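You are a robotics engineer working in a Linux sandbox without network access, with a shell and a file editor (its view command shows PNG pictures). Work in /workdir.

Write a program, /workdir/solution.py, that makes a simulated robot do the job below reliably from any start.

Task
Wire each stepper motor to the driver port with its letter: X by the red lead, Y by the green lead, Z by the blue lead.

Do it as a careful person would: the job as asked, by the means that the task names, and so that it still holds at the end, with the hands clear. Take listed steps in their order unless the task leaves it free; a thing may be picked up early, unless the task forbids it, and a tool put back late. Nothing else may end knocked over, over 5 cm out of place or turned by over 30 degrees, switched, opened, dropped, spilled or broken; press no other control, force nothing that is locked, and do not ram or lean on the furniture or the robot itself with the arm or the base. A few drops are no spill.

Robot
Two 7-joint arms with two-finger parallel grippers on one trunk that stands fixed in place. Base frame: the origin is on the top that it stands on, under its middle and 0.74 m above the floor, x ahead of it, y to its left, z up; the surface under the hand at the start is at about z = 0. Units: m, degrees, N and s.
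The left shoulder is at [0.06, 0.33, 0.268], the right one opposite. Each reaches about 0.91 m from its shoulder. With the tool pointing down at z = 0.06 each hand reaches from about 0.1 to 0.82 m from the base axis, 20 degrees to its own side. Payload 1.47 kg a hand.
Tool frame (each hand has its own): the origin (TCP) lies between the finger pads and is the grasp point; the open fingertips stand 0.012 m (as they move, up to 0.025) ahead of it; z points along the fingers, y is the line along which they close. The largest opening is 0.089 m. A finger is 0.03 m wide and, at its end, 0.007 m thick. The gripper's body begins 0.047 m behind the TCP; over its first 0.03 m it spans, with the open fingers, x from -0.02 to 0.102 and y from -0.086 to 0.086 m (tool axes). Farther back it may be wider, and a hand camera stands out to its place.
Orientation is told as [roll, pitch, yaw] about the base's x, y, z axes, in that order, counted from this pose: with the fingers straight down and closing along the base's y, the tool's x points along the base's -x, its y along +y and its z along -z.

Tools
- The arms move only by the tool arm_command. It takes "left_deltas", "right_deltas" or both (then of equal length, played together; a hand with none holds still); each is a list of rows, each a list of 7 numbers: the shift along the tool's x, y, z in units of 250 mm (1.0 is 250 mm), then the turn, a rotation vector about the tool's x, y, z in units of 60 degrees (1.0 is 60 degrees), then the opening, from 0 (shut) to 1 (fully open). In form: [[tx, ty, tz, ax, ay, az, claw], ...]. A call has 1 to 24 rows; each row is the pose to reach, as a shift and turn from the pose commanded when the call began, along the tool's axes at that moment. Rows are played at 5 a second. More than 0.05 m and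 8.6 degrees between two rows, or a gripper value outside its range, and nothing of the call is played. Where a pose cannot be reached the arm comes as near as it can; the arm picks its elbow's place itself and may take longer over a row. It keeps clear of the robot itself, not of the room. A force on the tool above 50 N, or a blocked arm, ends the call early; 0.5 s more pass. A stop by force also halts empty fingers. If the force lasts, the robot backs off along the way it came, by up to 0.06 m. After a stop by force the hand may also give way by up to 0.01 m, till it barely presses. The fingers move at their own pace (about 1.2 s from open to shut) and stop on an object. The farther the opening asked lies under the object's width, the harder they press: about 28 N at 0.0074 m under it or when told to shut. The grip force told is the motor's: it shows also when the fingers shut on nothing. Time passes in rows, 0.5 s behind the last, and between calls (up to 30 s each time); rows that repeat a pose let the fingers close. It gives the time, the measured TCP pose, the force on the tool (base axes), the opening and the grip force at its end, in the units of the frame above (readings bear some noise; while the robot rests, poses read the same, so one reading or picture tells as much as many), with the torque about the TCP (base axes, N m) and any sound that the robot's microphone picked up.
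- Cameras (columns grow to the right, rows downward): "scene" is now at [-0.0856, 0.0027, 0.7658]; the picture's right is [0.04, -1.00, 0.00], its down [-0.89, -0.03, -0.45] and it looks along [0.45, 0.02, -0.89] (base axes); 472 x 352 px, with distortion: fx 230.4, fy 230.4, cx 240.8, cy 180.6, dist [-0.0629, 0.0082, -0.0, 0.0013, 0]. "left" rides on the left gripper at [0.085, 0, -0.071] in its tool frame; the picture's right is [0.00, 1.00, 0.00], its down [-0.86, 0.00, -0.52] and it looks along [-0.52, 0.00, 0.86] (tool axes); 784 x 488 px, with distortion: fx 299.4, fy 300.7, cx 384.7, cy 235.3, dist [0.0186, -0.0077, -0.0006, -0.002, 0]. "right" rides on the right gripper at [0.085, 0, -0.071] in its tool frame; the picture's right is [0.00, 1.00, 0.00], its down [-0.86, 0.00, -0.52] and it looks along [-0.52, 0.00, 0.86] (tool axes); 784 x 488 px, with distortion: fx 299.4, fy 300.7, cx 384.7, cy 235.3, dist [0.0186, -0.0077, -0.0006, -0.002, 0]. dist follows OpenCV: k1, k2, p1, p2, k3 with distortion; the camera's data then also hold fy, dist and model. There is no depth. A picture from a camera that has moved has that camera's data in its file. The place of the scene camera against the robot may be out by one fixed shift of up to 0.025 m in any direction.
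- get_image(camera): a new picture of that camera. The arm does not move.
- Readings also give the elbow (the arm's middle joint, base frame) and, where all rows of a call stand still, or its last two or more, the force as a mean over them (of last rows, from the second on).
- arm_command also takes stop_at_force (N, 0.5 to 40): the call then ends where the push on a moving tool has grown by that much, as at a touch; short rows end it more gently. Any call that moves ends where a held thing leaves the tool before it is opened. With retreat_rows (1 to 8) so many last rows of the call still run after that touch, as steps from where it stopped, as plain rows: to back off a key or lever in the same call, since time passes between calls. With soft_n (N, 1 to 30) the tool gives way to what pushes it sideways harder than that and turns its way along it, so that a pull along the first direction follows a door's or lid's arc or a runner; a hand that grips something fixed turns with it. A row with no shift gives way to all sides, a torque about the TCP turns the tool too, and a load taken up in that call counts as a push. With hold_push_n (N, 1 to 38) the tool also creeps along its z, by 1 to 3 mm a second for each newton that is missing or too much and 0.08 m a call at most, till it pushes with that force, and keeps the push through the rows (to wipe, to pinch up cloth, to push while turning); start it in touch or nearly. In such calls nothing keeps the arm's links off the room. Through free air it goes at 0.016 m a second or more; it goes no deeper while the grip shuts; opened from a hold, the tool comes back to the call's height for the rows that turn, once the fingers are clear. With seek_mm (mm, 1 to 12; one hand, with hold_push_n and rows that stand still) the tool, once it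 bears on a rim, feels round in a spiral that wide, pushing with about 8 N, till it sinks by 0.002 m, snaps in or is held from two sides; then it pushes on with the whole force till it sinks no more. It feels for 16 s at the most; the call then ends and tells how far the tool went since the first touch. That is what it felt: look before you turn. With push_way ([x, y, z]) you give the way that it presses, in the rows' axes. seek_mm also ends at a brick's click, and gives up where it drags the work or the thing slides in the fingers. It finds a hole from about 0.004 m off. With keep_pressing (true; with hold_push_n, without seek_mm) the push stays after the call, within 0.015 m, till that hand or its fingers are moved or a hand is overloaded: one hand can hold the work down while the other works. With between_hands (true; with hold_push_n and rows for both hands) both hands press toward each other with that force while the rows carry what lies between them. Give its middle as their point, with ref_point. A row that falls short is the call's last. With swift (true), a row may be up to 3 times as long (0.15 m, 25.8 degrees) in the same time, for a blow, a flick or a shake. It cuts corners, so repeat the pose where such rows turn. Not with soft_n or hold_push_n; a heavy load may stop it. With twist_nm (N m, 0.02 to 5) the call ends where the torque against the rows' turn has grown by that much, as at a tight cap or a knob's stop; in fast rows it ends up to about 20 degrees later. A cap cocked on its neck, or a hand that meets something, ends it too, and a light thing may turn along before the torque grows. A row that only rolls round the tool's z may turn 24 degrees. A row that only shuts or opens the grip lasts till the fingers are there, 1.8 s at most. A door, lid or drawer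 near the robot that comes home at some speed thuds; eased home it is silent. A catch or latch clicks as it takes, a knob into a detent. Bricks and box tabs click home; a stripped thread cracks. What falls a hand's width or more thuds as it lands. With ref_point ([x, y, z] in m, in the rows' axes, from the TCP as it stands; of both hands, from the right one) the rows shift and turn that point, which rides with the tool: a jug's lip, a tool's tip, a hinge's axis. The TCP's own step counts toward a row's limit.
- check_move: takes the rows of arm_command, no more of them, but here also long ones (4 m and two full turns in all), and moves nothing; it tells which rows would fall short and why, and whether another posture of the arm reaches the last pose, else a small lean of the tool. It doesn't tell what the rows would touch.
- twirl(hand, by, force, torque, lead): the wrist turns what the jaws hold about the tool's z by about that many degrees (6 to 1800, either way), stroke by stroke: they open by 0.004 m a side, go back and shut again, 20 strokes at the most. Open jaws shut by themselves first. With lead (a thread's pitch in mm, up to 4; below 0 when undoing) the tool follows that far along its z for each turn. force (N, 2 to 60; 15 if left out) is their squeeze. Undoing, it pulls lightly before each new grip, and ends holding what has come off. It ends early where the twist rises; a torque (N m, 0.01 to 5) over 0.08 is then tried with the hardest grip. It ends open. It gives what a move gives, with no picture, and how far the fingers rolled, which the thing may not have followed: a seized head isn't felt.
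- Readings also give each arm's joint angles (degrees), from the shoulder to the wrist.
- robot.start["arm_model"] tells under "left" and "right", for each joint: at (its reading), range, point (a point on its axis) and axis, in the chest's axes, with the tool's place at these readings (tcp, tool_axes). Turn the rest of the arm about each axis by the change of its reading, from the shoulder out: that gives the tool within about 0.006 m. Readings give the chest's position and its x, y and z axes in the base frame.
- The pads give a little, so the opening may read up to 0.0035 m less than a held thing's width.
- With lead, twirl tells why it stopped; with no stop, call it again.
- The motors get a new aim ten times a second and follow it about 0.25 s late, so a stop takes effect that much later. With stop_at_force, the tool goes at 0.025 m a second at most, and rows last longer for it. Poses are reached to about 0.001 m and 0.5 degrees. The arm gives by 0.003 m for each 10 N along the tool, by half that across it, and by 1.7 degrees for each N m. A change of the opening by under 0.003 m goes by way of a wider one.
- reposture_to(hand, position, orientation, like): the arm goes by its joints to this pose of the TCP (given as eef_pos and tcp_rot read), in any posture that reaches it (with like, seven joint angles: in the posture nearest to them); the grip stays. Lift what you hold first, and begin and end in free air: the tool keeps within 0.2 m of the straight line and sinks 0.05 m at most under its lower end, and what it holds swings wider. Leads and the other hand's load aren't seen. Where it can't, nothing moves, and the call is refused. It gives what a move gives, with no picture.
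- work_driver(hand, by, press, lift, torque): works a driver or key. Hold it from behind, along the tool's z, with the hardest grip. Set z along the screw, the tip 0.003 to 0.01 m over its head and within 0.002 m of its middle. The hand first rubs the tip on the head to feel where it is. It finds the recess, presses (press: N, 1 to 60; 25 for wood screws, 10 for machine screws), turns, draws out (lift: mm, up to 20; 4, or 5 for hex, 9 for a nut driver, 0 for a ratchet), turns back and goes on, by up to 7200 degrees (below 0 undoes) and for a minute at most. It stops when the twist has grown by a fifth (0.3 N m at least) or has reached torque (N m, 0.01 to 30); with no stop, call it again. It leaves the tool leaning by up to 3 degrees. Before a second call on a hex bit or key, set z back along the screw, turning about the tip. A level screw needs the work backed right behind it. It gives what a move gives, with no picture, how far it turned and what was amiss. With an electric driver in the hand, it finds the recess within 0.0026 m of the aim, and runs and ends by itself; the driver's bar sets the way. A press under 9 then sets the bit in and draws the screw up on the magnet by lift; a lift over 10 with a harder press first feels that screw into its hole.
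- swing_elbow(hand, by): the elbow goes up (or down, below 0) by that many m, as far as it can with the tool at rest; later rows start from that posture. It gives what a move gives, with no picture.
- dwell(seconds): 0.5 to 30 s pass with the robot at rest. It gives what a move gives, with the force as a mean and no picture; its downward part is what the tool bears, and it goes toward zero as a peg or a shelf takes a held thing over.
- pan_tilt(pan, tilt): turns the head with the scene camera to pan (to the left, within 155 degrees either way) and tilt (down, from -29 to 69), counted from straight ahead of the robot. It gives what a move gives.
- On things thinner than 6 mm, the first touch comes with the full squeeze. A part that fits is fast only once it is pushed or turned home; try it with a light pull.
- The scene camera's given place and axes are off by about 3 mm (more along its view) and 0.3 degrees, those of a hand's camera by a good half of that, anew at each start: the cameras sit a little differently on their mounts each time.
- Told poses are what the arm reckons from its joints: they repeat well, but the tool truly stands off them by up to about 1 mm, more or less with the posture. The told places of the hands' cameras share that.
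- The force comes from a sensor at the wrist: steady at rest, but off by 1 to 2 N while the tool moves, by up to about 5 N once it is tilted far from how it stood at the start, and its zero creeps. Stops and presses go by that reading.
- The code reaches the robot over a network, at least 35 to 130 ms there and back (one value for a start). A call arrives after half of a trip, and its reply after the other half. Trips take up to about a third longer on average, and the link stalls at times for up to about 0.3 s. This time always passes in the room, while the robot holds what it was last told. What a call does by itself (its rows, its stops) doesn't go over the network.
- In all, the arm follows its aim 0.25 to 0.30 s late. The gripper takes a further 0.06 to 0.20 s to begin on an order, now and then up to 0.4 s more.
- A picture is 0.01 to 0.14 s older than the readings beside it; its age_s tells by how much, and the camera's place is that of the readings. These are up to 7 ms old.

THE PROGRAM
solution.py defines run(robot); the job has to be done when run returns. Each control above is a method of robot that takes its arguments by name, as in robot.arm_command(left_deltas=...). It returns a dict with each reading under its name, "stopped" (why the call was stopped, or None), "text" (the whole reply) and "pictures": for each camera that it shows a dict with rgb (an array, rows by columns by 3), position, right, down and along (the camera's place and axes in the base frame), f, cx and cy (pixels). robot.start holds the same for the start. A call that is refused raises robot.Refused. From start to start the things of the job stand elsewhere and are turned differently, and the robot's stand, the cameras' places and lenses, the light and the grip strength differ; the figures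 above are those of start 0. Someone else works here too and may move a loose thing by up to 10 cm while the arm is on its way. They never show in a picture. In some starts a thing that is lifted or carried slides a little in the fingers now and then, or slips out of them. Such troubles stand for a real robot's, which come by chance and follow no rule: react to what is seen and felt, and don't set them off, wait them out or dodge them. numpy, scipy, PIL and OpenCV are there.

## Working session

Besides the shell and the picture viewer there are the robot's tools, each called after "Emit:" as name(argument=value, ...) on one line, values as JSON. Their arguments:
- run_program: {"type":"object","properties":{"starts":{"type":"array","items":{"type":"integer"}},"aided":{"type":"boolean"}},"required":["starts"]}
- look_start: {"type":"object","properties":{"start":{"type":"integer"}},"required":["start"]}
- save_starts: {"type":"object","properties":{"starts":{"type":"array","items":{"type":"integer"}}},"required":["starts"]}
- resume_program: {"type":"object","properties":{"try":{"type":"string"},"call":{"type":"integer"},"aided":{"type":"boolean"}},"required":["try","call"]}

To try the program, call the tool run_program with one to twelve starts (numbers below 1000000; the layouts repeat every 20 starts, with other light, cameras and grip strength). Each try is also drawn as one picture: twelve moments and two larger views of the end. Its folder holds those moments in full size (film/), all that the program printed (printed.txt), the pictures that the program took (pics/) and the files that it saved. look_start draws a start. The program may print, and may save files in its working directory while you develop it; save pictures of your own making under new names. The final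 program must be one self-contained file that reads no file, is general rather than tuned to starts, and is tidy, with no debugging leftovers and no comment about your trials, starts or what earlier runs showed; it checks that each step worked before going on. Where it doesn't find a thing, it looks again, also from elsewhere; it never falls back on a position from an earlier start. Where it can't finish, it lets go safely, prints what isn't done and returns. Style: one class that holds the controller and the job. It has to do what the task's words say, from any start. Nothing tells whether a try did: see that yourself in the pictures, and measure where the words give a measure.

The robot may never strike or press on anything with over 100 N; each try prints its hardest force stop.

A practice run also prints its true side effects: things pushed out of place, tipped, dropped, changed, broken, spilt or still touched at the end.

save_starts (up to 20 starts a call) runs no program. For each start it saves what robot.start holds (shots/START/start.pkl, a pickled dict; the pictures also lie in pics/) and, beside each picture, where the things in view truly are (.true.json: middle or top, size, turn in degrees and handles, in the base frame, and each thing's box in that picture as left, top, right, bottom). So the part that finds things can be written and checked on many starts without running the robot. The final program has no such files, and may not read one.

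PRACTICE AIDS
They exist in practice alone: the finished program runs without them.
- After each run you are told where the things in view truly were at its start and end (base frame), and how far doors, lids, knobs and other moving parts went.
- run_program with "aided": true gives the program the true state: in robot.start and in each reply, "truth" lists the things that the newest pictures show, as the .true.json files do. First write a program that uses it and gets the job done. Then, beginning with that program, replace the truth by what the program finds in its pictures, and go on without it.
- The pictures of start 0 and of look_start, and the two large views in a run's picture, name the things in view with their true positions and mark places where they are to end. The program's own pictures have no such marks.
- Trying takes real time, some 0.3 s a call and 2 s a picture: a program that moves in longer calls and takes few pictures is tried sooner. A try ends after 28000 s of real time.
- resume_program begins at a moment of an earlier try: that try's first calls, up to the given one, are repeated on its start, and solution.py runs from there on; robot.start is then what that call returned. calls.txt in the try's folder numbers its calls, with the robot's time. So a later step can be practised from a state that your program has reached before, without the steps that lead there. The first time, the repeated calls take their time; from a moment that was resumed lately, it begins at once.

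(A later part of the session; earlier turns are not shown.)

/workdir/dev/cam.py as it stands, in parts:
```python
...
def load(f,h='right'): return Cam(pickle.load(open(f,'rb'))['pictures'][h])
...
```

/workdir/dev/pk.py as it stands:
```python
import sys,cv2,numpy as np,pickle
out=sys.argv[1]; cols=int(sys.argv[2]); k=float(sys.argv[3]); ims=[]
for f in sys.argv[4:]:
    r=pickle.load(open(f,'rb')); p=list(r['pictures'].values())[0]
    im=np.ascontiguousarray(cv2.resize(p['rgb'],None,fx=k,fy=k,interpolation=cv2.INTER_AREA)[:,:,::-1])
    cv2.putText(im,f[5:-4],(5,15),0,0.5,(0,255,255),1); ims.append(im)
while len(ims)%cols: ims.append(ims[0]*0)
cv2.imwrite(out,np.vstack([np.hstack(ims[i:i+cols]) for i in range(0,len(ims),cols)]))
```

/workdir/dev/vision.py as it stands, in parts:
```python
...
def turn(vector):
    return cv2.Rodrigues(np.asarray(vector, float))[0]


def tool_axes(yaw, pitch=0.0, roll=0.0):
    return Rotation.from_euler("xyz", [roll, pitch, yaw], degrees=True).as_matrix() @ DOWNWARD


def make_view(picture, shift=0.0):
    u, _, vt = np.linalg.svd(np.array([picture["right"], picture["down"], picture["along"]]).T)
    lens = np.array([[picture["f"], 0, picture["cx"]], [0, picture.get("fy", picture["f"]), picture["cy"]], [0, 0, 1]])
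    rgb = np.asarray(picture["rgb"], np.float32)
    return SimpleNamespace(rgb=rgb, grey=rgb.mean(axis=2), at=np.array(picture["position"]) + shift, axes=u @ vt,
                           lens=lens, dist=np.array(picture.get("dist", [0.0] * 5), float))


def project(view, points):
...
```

View /workdir/start0/pics/000_scene.png

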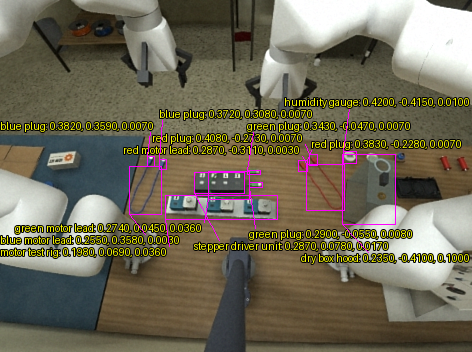

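```bash
cd /workdir && ls runs/007_start20 runs/007_start20/pics | head -60 && python3 -c "
import pickle
t=pickle.load(open('runs/007_start20/truth.pkl','rb'))
for k,v in t.items():
    print(k,len(v)); print('   ',v[0])
r=pickle.load(open('runs/007_start20/right_over.pkl','rb'))
print(r.keys()); print({k:v for k,v in r['pictures']['right'].items() if k!='rgb'}); print(r['text'])
" && python3 dev/pk.py view/a.png 2 1.0 runs/007_start20/right_over.pkl runs/007_start20/left_over.pkl runs/007_start20/right_ports.pkl runs/007_start20/green_0.pkl
```

```text
runs/007_start20:
blue_0.pkl
blue_1.pkl
calls.txt
film
film.png
green_0.pkl
green_1.pkl
left_over.pkl
left_ports.pkl
pics
printed.txt
red_0.pkl
red_1.pkl
right_over.pkl
right_ports.pkl
right_ports2.pkl
solution.py
truth.pkl

runs/007_start20/pics:
000_left.json
000_left.png
000_right.json
000_right.png
000_scene.json
000_scene.png
003_right.json
003_right.png
006_right.json
006_right.png
008_right.json
008_right.png
010_right.json
010_right.png
012_right.json
012_right.png
015_right.json
015_right.png
017_right.json
017_right.png
022_left.json
022_left.png
025_left.json
025_left.png
027_left.json
027_left.png
030_left.json
030_left.png
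red motor lead 1
    {'name': 'red motor lead', 'centre': [0.287, -0.31, 0.003], 'corners': [[0.385, -0.286, 0.007], [0.36, -0.24, 0.007], [0.208, -0.327, 0.002], [0.228, -0.363, 0.002]], 'top_z': 0.007}
red plug 2
    {'name': 'red plug', 'centre': [0.383, -0.227, 0.007], 'size': [0.015, 0.013, 0.037], 'yaw': -61.0, 'tilt': 90, 'foot_top_z': [0.0, 0.013]}
green motor lead 1
    {'name': 'green motor lead', 'centre': [0.274, 0.045, 0.036], 'corners': [[0.341, -0.02, 0.007], [0.303, 0.096, 0.043], [0.221, 0.094, 0.056], [0.236, -0.006, 0.036]], 'top_z': 0.056}
green plug 2
    {'name': 'green plug', 'centre': [0.343, -0.047, 0.007], 'size': [0.015, 0.013, 0.037], 'yaw': -176.0, 'tilt': 90, 'foot_top_z': [0.0, 0.014]}
blue motor lead 1
    {'name': 'blue motor lead', 'centre': [0.255, 0.358, 0.003], 'corners': [[0.356, 0.365, 0.007], [0.181, 0.391, 0.002], [0.171, 0.353, 0.002], [0.346, 0.313, 0.007]], 'top_z': 0.007}
blue plug 2
    {'name': 'blue plug', 'centre': [0.382, 0.359, 0.007], 'size': [0.015, 0.013, 0.037], 'yaw': -101.0, 'tilt': 90, 'foot_top_z': [0.0, 0.013]}
stepper driver unit 1
    {'name': 'stepper driver unit', 'centre': [0.287, 0.078, 0.017], 'size': [0.176, 0.068, 0.034], 'yaw': 91.0, 'tilt': 0, 'foot_top_z': [0.0, 0.034]}
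motor test rig 1
    {'name': 'motor test rig', 'centre': [0.198, 0.069, 0.036], 'size': [0.38, 0.064, 0.072], 'yaw': 89.0, 'tilt': 0, 'foot_top_z': [0.0, 0.072]}
dry box hood 1
    {'name': 'dry box hood', 'centre': [0.235, -0.41, 0.1], 'size': [0.161, 0.077, 0.2], 'yaw': 165.0, 'tilt': 0, 'foot_top_z': [0.0, 0.2]}
humidity gauge 1
    {'name': 'humidity gauge', 'centre': [0.42, -0.415, 0.01], 'size': [0.045, 0.045, 0.019], 'yaw': 90.0, 'tilt': 0, 'foot_top_z': [0.0, 0.019]}
dict_keys(['stopped', 'text', 'taken', 'truth', 'pictures'])
{'position': array([ 0.4199, -0.0288,  0.3594]), 'right': array([-0.0029,  1.    , -0.0027]), 'down': array([1.    , 0.0029, 0.0047]), 'along': array([ 0.0047, -0.0026, -1.    ]), 'f': 299.4, 'cx': 384.7, 'cy': 235.3, 'fy': 300.7, 'dist': array([ 0.0186, -0.0077, -0.0006, -0.002 ,  0.    ]), 'model': 'radial', 'age_s': 0.128}
taken
```

View /workdir/view/a.png

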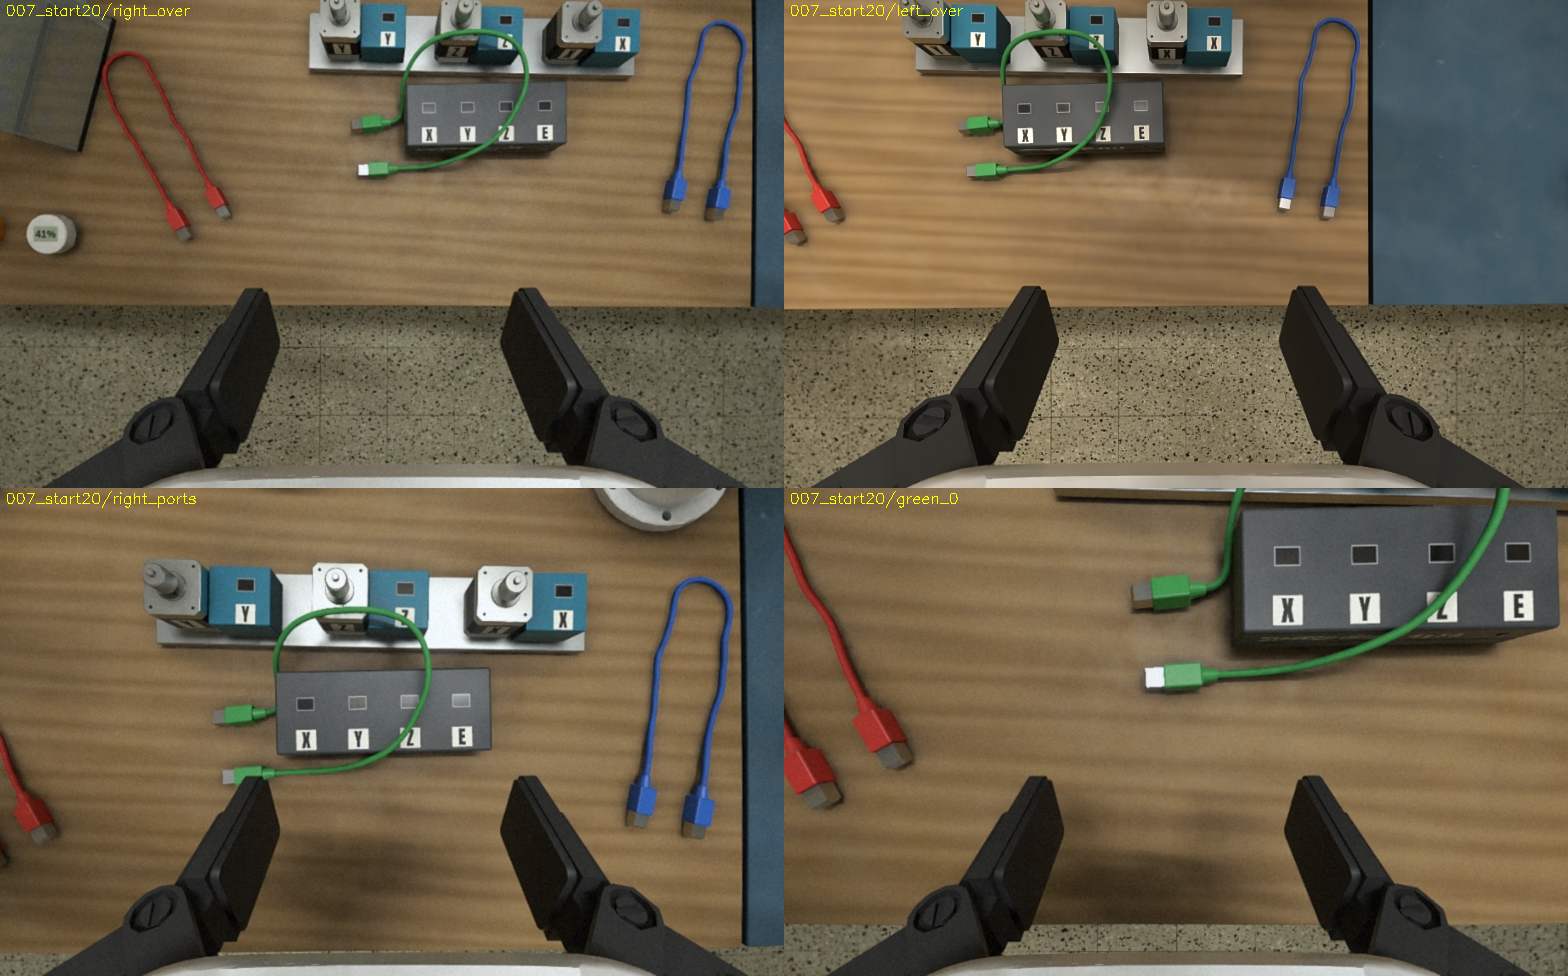

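```bash
cd /workdir && cat > dev/t2.py <<'EOF'
import sys,glob,pickle; sys.path.insert(0,'dev')
from vision import *
def flat(view,centre,yaw,half,res,ch=None):
    a=np.radians(yaw); ex=np.array([np.cos(a),np.sin(a),0]); ey=np.array([-np.sin(a),np.cos(a),0])
    u=np.arange(-half[0],half[0]+res/2,res); v=np.arange(-half[1],half[1]+res/2,res)
    P=centre+u[:,None,None]*ex+v[None,:,None]*ey
    px=project(view,P).astype(np.float32)
    return cv2.remap(view.rgb,px[...,0],px[...,1],cv2.INTER_CUBIC)
if __name__=='__main__':
    rows=[]
    for s in (21,22,24):
        t=pickle.load(open(f'runs/007_start{s}/truth.pkl','rb'))
        d=t['stepper driver unit'][0]; g=t['motor test rig'][0]
        v=make_view(pickle.load(open(f'runs/007_start{s}/right_ports2.pkl','rb'))['pictures']['right']); print(v.at,v.axes[:,2])
        v=make_view(pickle.load(open(f'runs/007_start{s}/right_ports.pkl','rb'))['pictures']['right'])
        a=flat(v,np.array([*d['centre'][:2],.034]),d['yaw']-90,(.04,.2),.00025)
        b=flat(v,np.array([*g['centre'][:2],.039]),g['yaw']-90,(.035,.2),.00025)
        rows+= [a,b]
    cv2.imwrite('view/a.png',np.vstack(rows)[:,:,::-1].clip(0,255).astype(np.uint8))
EOF
python3 dev/t2.py
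```

```text
[0.3286 0.0213 0.2043] [-0.00260211 -0.00539886 -0.99998204]
[0.3312 0.0178 0.2048] [-0.00160388  0.00389836 -0.99999112]
[0.3314 0.0201 0.204 ] [-0.00519694  0.00530271 -0.99997244]
```

View /workdir/view/a.png

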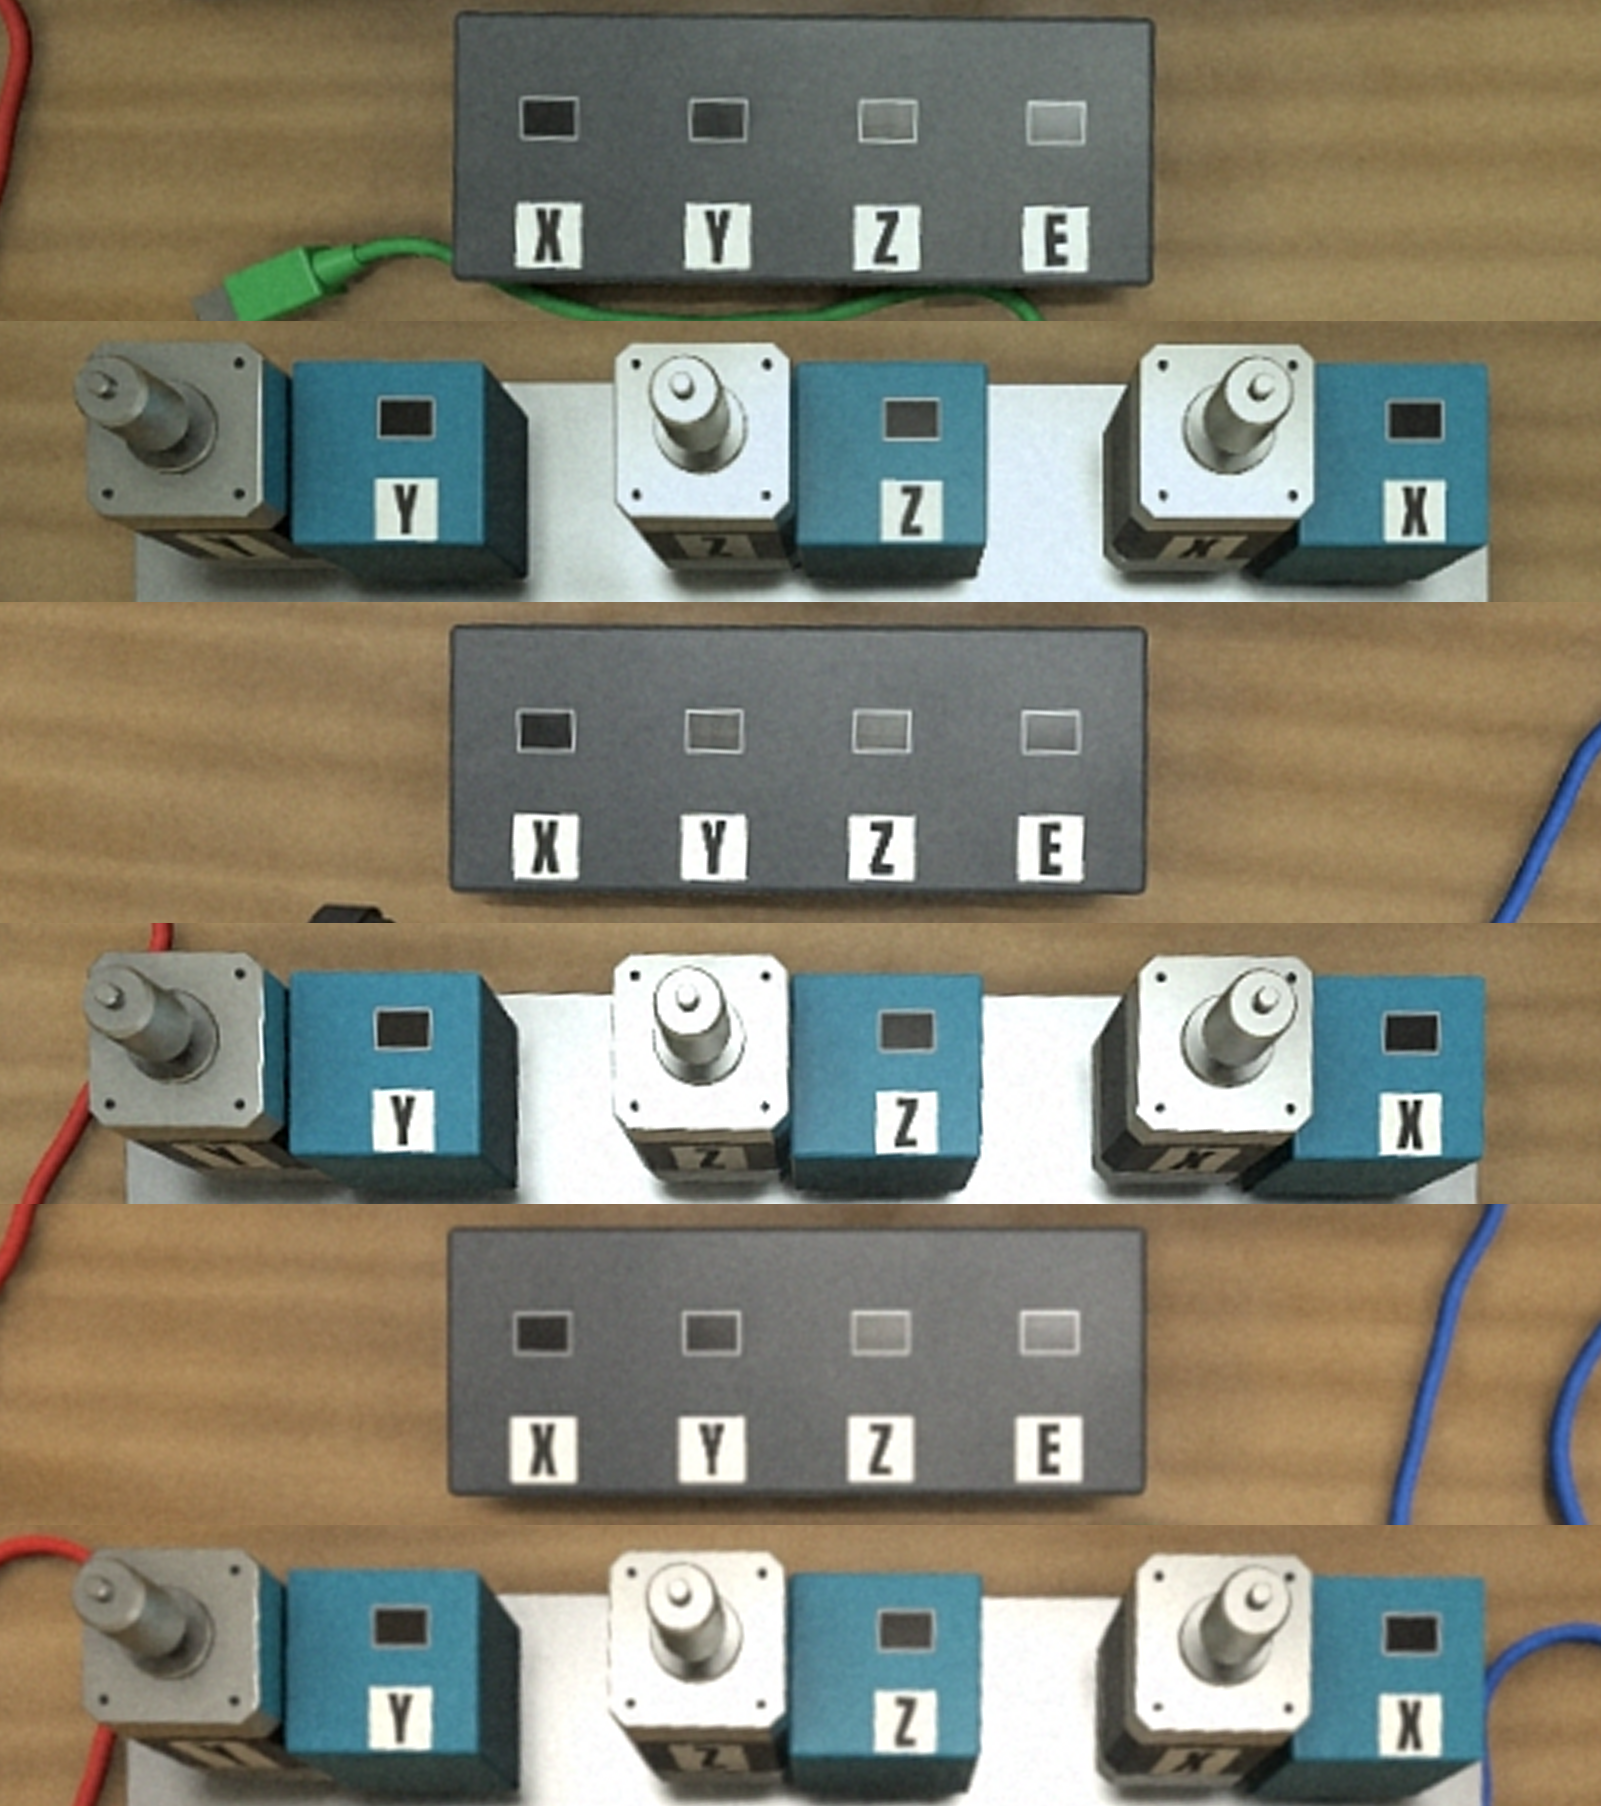

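```bash
cd /workdir && cat >> dev/vision.py <<'EOF'


STROKES = {
    "X": [[(-5.3, -2.2), (5.3, 2.2)], [(-5.3, 2.2), (5.3, -2.2)]],
    "Y": [[(-5.3, -2.2), (1.0, 0.0), (-5.3, 2.2)], [(1.0, 0.0), (5.3, 0.0)]],
    "Z": [[(-5.3, -1.8), (-5.3, 1.9), (5.3, -1.9), (5.3, 1.9)]],
    "E": [[(-5.3, 1.8), (-5.3, -1.6), (5.3, -1.6), (5.3, 1.8)], [(0.0, -1.6), (0.0, 1.2)]],
}
BOXES = {
    "motor": SimpleNamespace(letters="XYZ", pitch=0.126, top=0.039, label=0.0153, setback=0.023),
    "driver": SimpleNamespace(letters="XYZE", pitch=0.042, top=0.034, label=0.0165, setback=0.0294),
}


def level(yaw):
    """The level unit vectors ahead and to the left for a yaw in degrees."""
    c, s = np.cos(np.radians(yaw)), np.sin(np.radians(yaw))
    return np.array([c, s, 0.0]), np.array([-s, c, 0.0])


def top_view(view, centre, yaw, half, cell):
    """The picture redrawn on the level plane through centre, and the place of each of its cells."""
    ahead, left = level(yaw)
    rows, columns = (np.arange(-round(h / cell), round(h / cell) + 1) * cell for h in half)
    places = centre + rows[:, None, None] * ahead + columns[None, :, None] * left
    pixels = project(view, places).astype(np.float32)
    return cv2.remap(view.rgb, pixels[..., 0], pixels[..., 1], cv2.INTER_LINEAR), places


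def label_pattern(letter, size, cell, yaw=0.0):
    """A light square with a dark letter on a dark ground, as a top view shows it."""
    fine, count = 8, 2 * round(0.0105 / cell) + 1
    canvas = np.zeros((count * fine, count * fine), np.uint8)
    spin = turn([0, 0, np.radians(yaw)])[:2, :2]

    def pixels(points):
        return np.int32(np.round((np.array(points) @ spin.T * size / 16.5 / cell * fine + (count * fine - 1) / 2)[:, ::-1]))

    cv2.fillPoly(canvas, [pixels([(-8.25, -8.25), (-8.25, 8.25), (8.25, 8.25), (8.25, -8.25)])], 255)
    cv2.polylines(canvas, [pixels(s) for s in STROKES[letter]], False, 0, round(0.13 * size / cell * fine))
    small = cv2.resize(canvas.astype(np.float32), (count, count), interpolation=cv2.INTER_AREA)
    return cv2.GaussianBlur(small, (0, 0), 0.0005 / cell)


def likeness(image, pattern):
    edge = len(pattern) // 2
    return np.pad(cv2.matchTemplate(image, pattern, cv2.TM_CCOEFF_NORMED), edge)


def find_label(view, box, letter, place, yaw, reach=0.005):
    """The middle of a label that lies within reach of place, and how well it matches."""
    cell = 0.0005
    image, places = top_view(view, place, yaw, (reach + 0.011,) * 2, cell)
    score = likeness(image[..., 0].copy(), label_pattern(letter, box.label, cell))
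    i, j = np.unravel_index(np.argmax(score), score.shape)
    if score[i, j] <= 0:
        return place, 0.0
    shift = [(c - a) / (2 * (2 * b - a - c) + 1e-9) for a, b, c in (score[i - 1:i + 2, j], score[i, j - 1:j + 2])]
    return places[i, j] + cell * np.dot(shift, level(yaw)), float(score[i, j])


def find_row(view, box):
    """The row of labels on the rig or on the driver: its yaw and the place of each letter, or None."""
    cell, count = 0.001, len(box.letters)
    image, places = top_view(view, np.array([0.27, 0.06, box.top]), 0.0, (0.21, 0.33), cell)
    red = image[..., 0] + np.random.default_rng(0).normal(0, 1, image.shape[:2]).astype(np.float32)
    slots = (np.arange(count) - (count - 1) / 2) * box.pitch
    best = (0.0,)
    for coarse in range(-27, 28, 9):
        score = np.max([likeness(red, label_pattern(c, box.label, cell, coarse)) for c in box.letters], axis=0)
        score = cv2.dilate(np.maximum(score, 0) ** 2, np.ones((3, 3)))
        for yaw in np.arange(coarse - 4.0, coarse + 5.0):
            steps = np.round(slots[:, None] * level(yaw)[1][:2] / cell).astype(int)
            total = sum(np.roll(score, -step, axis=(0, 1)) for step in steps)
            if total.max() > best[0]:
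                best = (total.max(), yaw, places[np.unravel_index(np.argmax(total), total.shape)])
    if len(best) == 1:
        return None
    _, yaw, middle = best
    found = [{c: find_label(view, box, c, middle + slot * level(yaw)[1], yaw) for c in box.letters} for slot in slots]
    ranked = sorted(itertools.permutations(box.letters), key=lambda o: -sum(f[c][1] for f, c in zip(found, o)))
    spots, scores = map(np.array, zip(*(f[c] for f, c in zip(found, ranked[0]))))
    margin = scores.sum() - sum(f[c][1] for f, c in zip(found, ranked[1]))
    if np.sum(scores > 0.7) < count - 1 or margin < 0.05:
        return None
    along, middle = np.polyfit(slots, spots, 1, w=np.maximum(scores - 0.6, 1e-3))
    labels = {c: middle + slot * along for c, slot in zip(ranked[0], slots)}
    return SimpleNamespace(yaw=np.degrees(np.arctan2(-along[0], along[1])), labels=labels, scores=scores, margin=margin, scale=np.linalg.norm(along))
EOF
cat > dev/t3.py <<'EOF'
import sys,glob,pickle,time; sys.path.insert(0,'dev')
from vision import *
np.set_printoptions(precision=2,suppress=True,linewidth=170)
for d in sorted(glob.glob('runs/007_start*')):
    t=pickle.load(open(d+'/truth.pkl','rb'))
    for name,tn in (('motor','motor test rig'),('driver','stepper driver unit')):
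        g=t[tn][0]; out=[]
        for f in ('right_ports','left_ports','right_over','right_ports2'):
            v=make_view(list(pickle.load(open(f'{d}/{f}.pkl','rb'))['pictures'].values())[0])
            t0=time.time(); r=find_row(v,BOXES[name]); dt=time.time()-t0
            if r is None: out.append('none'); continue
            m=np.mean(list(r.labels.values()),axis=0)-g['centre']; a,l=level(r.yaw)
            out.append(f"{''.join(r.labels)} {r.yaw-g['yaw']+90:+.1f} ({m@a*1000:.1f},{m@l*1000:.1f}) s{r.scores.min():.2f} m{r.margin:.2f} k{r.scale:.4f}")
        print(d[-2:],name[:3],' | '.join(out),round(dt,2))
EOF
python3 dev/t3.py
```

```text
20 mot YZX -0.2 (17.7,29.3) s0.71 m0.07 k0.9881 | YZX -0.0 (15.5,25.6) s0.70 m0.07 k0.9940 | YZX -0.2 (17.9,28.4) s0.74 m0.05 k0.9855 | none 0.09
20 dri XYZE +0.1 (24.1,3.0) s0.73 m0.08 k0.9949 | XYZE +0.2 (22.2,-0.7) s0.73 m0.10 k0.9981 | XYZE -0.0 (24.5,1.9) s0.74 m0.08 k0.9920 | XYZE +0.1 (24.7,1.7) s0.68 m0.05 k0.9869 0.12
21 mot YZX -0.1 (12.1,27.6) s0.96 m0.10 k1.0005 | YZX +0.2 (16.4,27.8) s0.97 m0.09 k0.9886 | YZX -0.2 (12.5,28.2) s0.96 m0.09 k0.9966 | YZX -0.2 (11.9,28.4) s0.96 m0.10 k1.0016 0.09
21 dri XYZE -0.5 (19.2,0.6) s0.95 m0.13 k1.0069 | XYZE -0.2 (22.2,1.7) s0.96 m0.13 k0.9924 | XYZE -0.6 (19.5,0.9) s0.93 m0.14 k1.0040 | XYZE -0.5 (19.2,1.1) s0.93 m0.14 k1.0070 0.13
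22 mot YZX -0.2 (14.6,26.6) s0.96 m0.10 k0.9992 | YZX -0.0 (13.5,27.7) s0.97 m0.09 k1.0054 | YZX -0.2 (13.7,27.0) s0.96 m0.09 k0.9967 | YZX -0.3 (15.8,26.9) s0.67 m0.06 k1.0022 0.1
22 dri XYZE -0.2 (21.3,-0.6) s0.94 m0.13 k1.0020 | XYZE +0.0 (21.0,0.7) s0.96 m0.12 k1.0088 | XYZE -0.1 (20.8,-0.6) s0.92 m0.14 k1.0001 | XYZE -0.2 (22.9,-1.0) s0.91 m0.14 k1.0047 0.12
24 mot YZX -0.4 (13.9,26.3) s0.97 m0.09 k1.0019 | YZX -0.4 (14.8,24.4) s0.98 m0.09 k0.9900 | YZX -0.4 (12.6,26.7) s0.96 m0.07 k0.9999 | none 0.1
24 dri XYZE +0.1 (21.2,-1.1) s0.96 m0.12 k1.0040 | XYZE +0.1 (20.8,-2.5) s0.96 m0.11 k0.9956 | XYZE +0.2 (20.3,-1.0) s0.94 m0.11 k1.0039 | XYZE +0.0 (21.5,-0.6) s0.94 m0.14 k1.0072 0.13
25 mot YZX +0.5 (14.2,28.8) s0.97 m0.09 k1.0057 | YZX +0.2 (13.8,24.9) s0.96 m0.07 k1.0053 | YZX +0.5 (12.9,29.2) s0.95 m0.07 k1.0020 | YZX +0.5 (13.2,29.7) s0.97 m0.10 k1.0112 0.1
25 dri XYZE -0.1 (22.5,1.4) s0.97 m0.12 k1.0098 | XYZE -0.4 (22.5,-2.9) s0.96 m0.09 k1.0102 | XYZE -0.1 (21.2,1.3) s0.94 m0.11 k1.0073 | XYZE -0.1 (22.1,1.7) s0.95 m0.13 k1.0132 0.12
26 mot YZX +0.2 (15.1,27.1) s0.96 m0.10 k0.9991 | YZX +0.4 (14.5,27.2) s0.97 m0.09 k1.0009 | YZX +0.3 (14.6,28.0) s0.96 m0.09 k1.0000 | none 0.1
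26 dri XYZE +0.1 (22.7,-0.8) s0.95 m0.12 k1.0033 | XYZE +0.3 (22.4,-0.4) s0.97 m0.11 k1.0049 | XYZE +0.2 (22.8,-0.2) s0.93 m0.13 k1.0057 | XYZE +0.1 (23.5,-1.0) s0.93 m0.14 k1.0053 0.12
28 mot YZX +0.0 (12.9,26.4) s0.96 m0.09 k0.9977 | YZX +0.1 (13.2,28.1) s0.97 m0.09 k0.9968 | YZX -0.1 (12.3,26.3) s0.96 m0.08 k0.9952 | YZX +0.1 (12.8,26.9) s0.93 m0.10 k1.0006 0.1
28 dri XYZE -0.1 (20.3,-0.4) s0.95 m0.13 k1.0036 | XYZE -0.0 (20.5,1.4) s0.97 m0.12 k0.9990 | XYZE -0.1 (20.0,-0.8) s0.93 m0.12 k1.0009 | XYZE -0.1 (20.4,-0.2) s0.92 m0.15 k1.0039 0.12
29 mot YZX -0.4 (12.4,25.8) s0.97 m0.09 k0.9948 | YZX -0.3 (17.0,29.0) s0.97 m0.09 k0.9843 | YZX -0.4 (12.0,26.2) s0.96 m0.07 k0.9940 | none 0.1
29 dri XYZE +0.5 (19.2,-2.0) s0.96 m0.12 k0.9986 | XYZE +0.5 (22.2,1.9) s0.96 m0.12 k0.9892 | XYZE +0.4 (19.2,-2.0) s0.94 m0.11 k0.9996 | XYZE +0.4 (20.0,-1.7) s0.95 m0.12 k0.9974 0.12
32 mot YZX -0.4 (15.3,25.5) s0.97 m0.10 k1.0017 | YZX -0.3 (13.5,25.2) s0.96 m0.10 k1.0028 | YZX -0.4 (14.5,26.4) s0.97 m0.08 k0.9986 | YZX -0.4 (14.5,26.7) s0.96 m0.09 k1.0067 0.1
32 dri XYZE -0.1 (23.5,-2.2) s0.95 m0.13 k1.0057 | XYZE -0.0 (21.9,-2.3) s0.95 m0.13 k1.0076 | XYZE -0.1 (22.9,-1.6) s0.94 m0.11 k1.0048 | XYZE -0.1 (23.4,-1.4) s0.94 m0.14 k1.0088 0.12
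34 mot YZX -0.0 (14.3,28.1) s0.96 m0.10 k0.9959 | YZX +0.2 (12.8,24.2) s0.96 m0.09 k1.0060 | YZX -0.0 (13.5,28.8) s0.97 m0.08 k0.9954 | YZX +0.0 (14.8,28.5) s0.95 m0.10 k0.9992 0.1
34 dri XYZE -0.6 (20.2,0.5) s0.94 m0.12 k0.9986 | XYZE -0.4 (19.8,-3.4) s0.96 m0.12 k1.0086 | XYZE -0.5 (19.9,0.6) s0.94 m0.13 k0.9984 | XYZE -0.6 (21.1,0.5) s0.93 m0.14 k0.9996 0.13
35 mot YZX +0.2 (13.8,29.5) s0.96 m0.07 k1.0031 | YZX +0.2 (16.6,28.7) s0.97 m0.10 k1.0005 | YZX +0.2 (12.8,30.4) s0.94 m0.06 k1.0009 | YZX +0.2 (12.9,30.8) s0.97 m0.09 k1.0099 0.1
35 dri XYZE +0.2 (20.8,2.1) s0.96 m0.09 k1.0078 | XYZE +0.2 (23.3,1.8) s0.97 m0.12 k1.0043 | XYZE +0.2 (19.9,2.5) s0.92 m0.07 k1.0068 | XYZE +0.2 (20.5,2.7) s0.96 m0.13 k1.0122 0.13
39 mot YZX +0.2 (17.8,27.2) s0.97 m0.08 k0.9844 | YZX -0.1 (13.4,26.4) s0.97 m0.09 k0.9974 | YZX +0.1 (18.1,26.7) s0.95 m0.07 k0.9877 | YZX +0.3 (20.0,26.6) s0.82 m0.05 k0.9832 0.1
39 dri XYZE +0.3 (23.5,1.0) s0.97 m0.11 k0.9878 | XYZE +0.1 (20.5,-1.0) s0.96 m0.13 k1.0007 | XYZE +0.3 (24.7,0.0) s0.94 m0.10 k0.9930 | XYZE +0.3 (24.6,0.3) s0.95 m0.13 k0.9853 0.13
```

```bash
cd /workdir && cat > dev/t1.py <<'EOF'
import sys,glob,pickle; sys.path.insert(0,'dev')
from vision import *
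np.set_printoptions(precision=2,suppress=True,linewidth=150)
ims=[]
for s in range(20):
  r=pickle.load(open(f'shots/{s}/start.pkl','rb'))
  for h in ('left','right'):
    v=make_view(r['pictures'][h])
    ro,pi,ya=r[h+'_tcp_rot']; R=tool_axes(ya,pi,ro); p=np.array(r[h+'_eef_pos'])
    if s<6: print(h,(v.at-p)@R*1000,v.axes[:,2]@R*100,v.lens[0,0],v.lens[:2,2],r[h+'_finger_gap'],v.rgb.shape)
    if s not in (1,9): continue
    k=5; im=cv2.resize(v.rgb.astype(np.uint8)[:,:,::-1],None,fx=k,fy=k,interpolation=cv2.INTER_CUBIC)
    im=(255*(im/255)**0.55).astype(np.uint8)
    for sg in (-1,1):
        g=r[h+'_finger_gap']/2
        pts=np.array([[.015,sg*(g+.007),-.02],[.015,sg*(g+.007),.012],[.015,sg*g,.012],[-.015,sg*g,.012],[-.015,sg*g,-.02]])
        px=project(v,p+pts@R.T); cv2.polylines(im,[np.int32((px+.5)*k-.5)],False,(0,0,255),1)
    ims.append(np.hstack([im[270*k:440*k,200*k:295*k],im[270*k:440*k,485*k:580*k]]))
cv2.imwrite('view/a.png',np.vstack([np.hstack(ims[i:i+2]) for i in (0,2)]))
EOF
python3 dev/t1.py
```

```text
left [ 86.2  -1.4 -70.7] [-51.68   0.    85.61] 299.4 [384.7 235.3] 0.0888 (488, 784, 3)
right [ 83.8   0.  -70.4] [-51.72  -0.03  85.58] 299.4 [384.7 235.3] 0.0888 (488, 784, 3)
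left [ 86.12   0.72 -70.65] [-51.58   0.09  85.67] 299.4 [384.7 235.3] 0.0887 (488, 784, 3)
right [ 84.9  -1.2 -70.4] [-51.64   0.17  85.63] 299.4 [384.7 235.3] 0.0887 (488, 784, 3)
left [ 84.7   -1.68 -70.7 ] [-51.75   0.18  85.57] 299.4 [384.7 235.3] 0.0887 (488, 784, 3)
right [ 84.4    0.85 -70.5 ] [-51.82   0.15  85.52] 299.4 [384.7 235.3] 0.0887 (488, 784, 3)
left [ 83.4  -0.3 -70.7] [-51.6   -0.1   85.66] 299.4 [384.7 235.3] 0.0888 (488, 784, 3)
right [ 85.5   0.9 -70. ] [-51.64  -0.08  85.63] 299.4 [384.7 235.3] 0.0888 (488, 784, 3)
left [ 86.    1.4 -71. ] [-51.68  -0.03  85.61] 299.4 [384.7 235.3] 0.0888 (488, 784, 3)
right [ 85.3  -1.  -70.2] [-51.76  -0.01  85.56] 299.4 [384.7 235.3] 0.0888 (488, 784, 3)
left [ 85.5    1.45 -70.7 ] [-51.73   0.16  85.58] 299.4 [384.7 235.3] 0.0888 (488, 784, 3)
right [ 85.7  -0.8 -70.2] [-51.76   0.1   85.56] 299.4 [384.7 235.3] 0.0888 (488, 784, 3)
```

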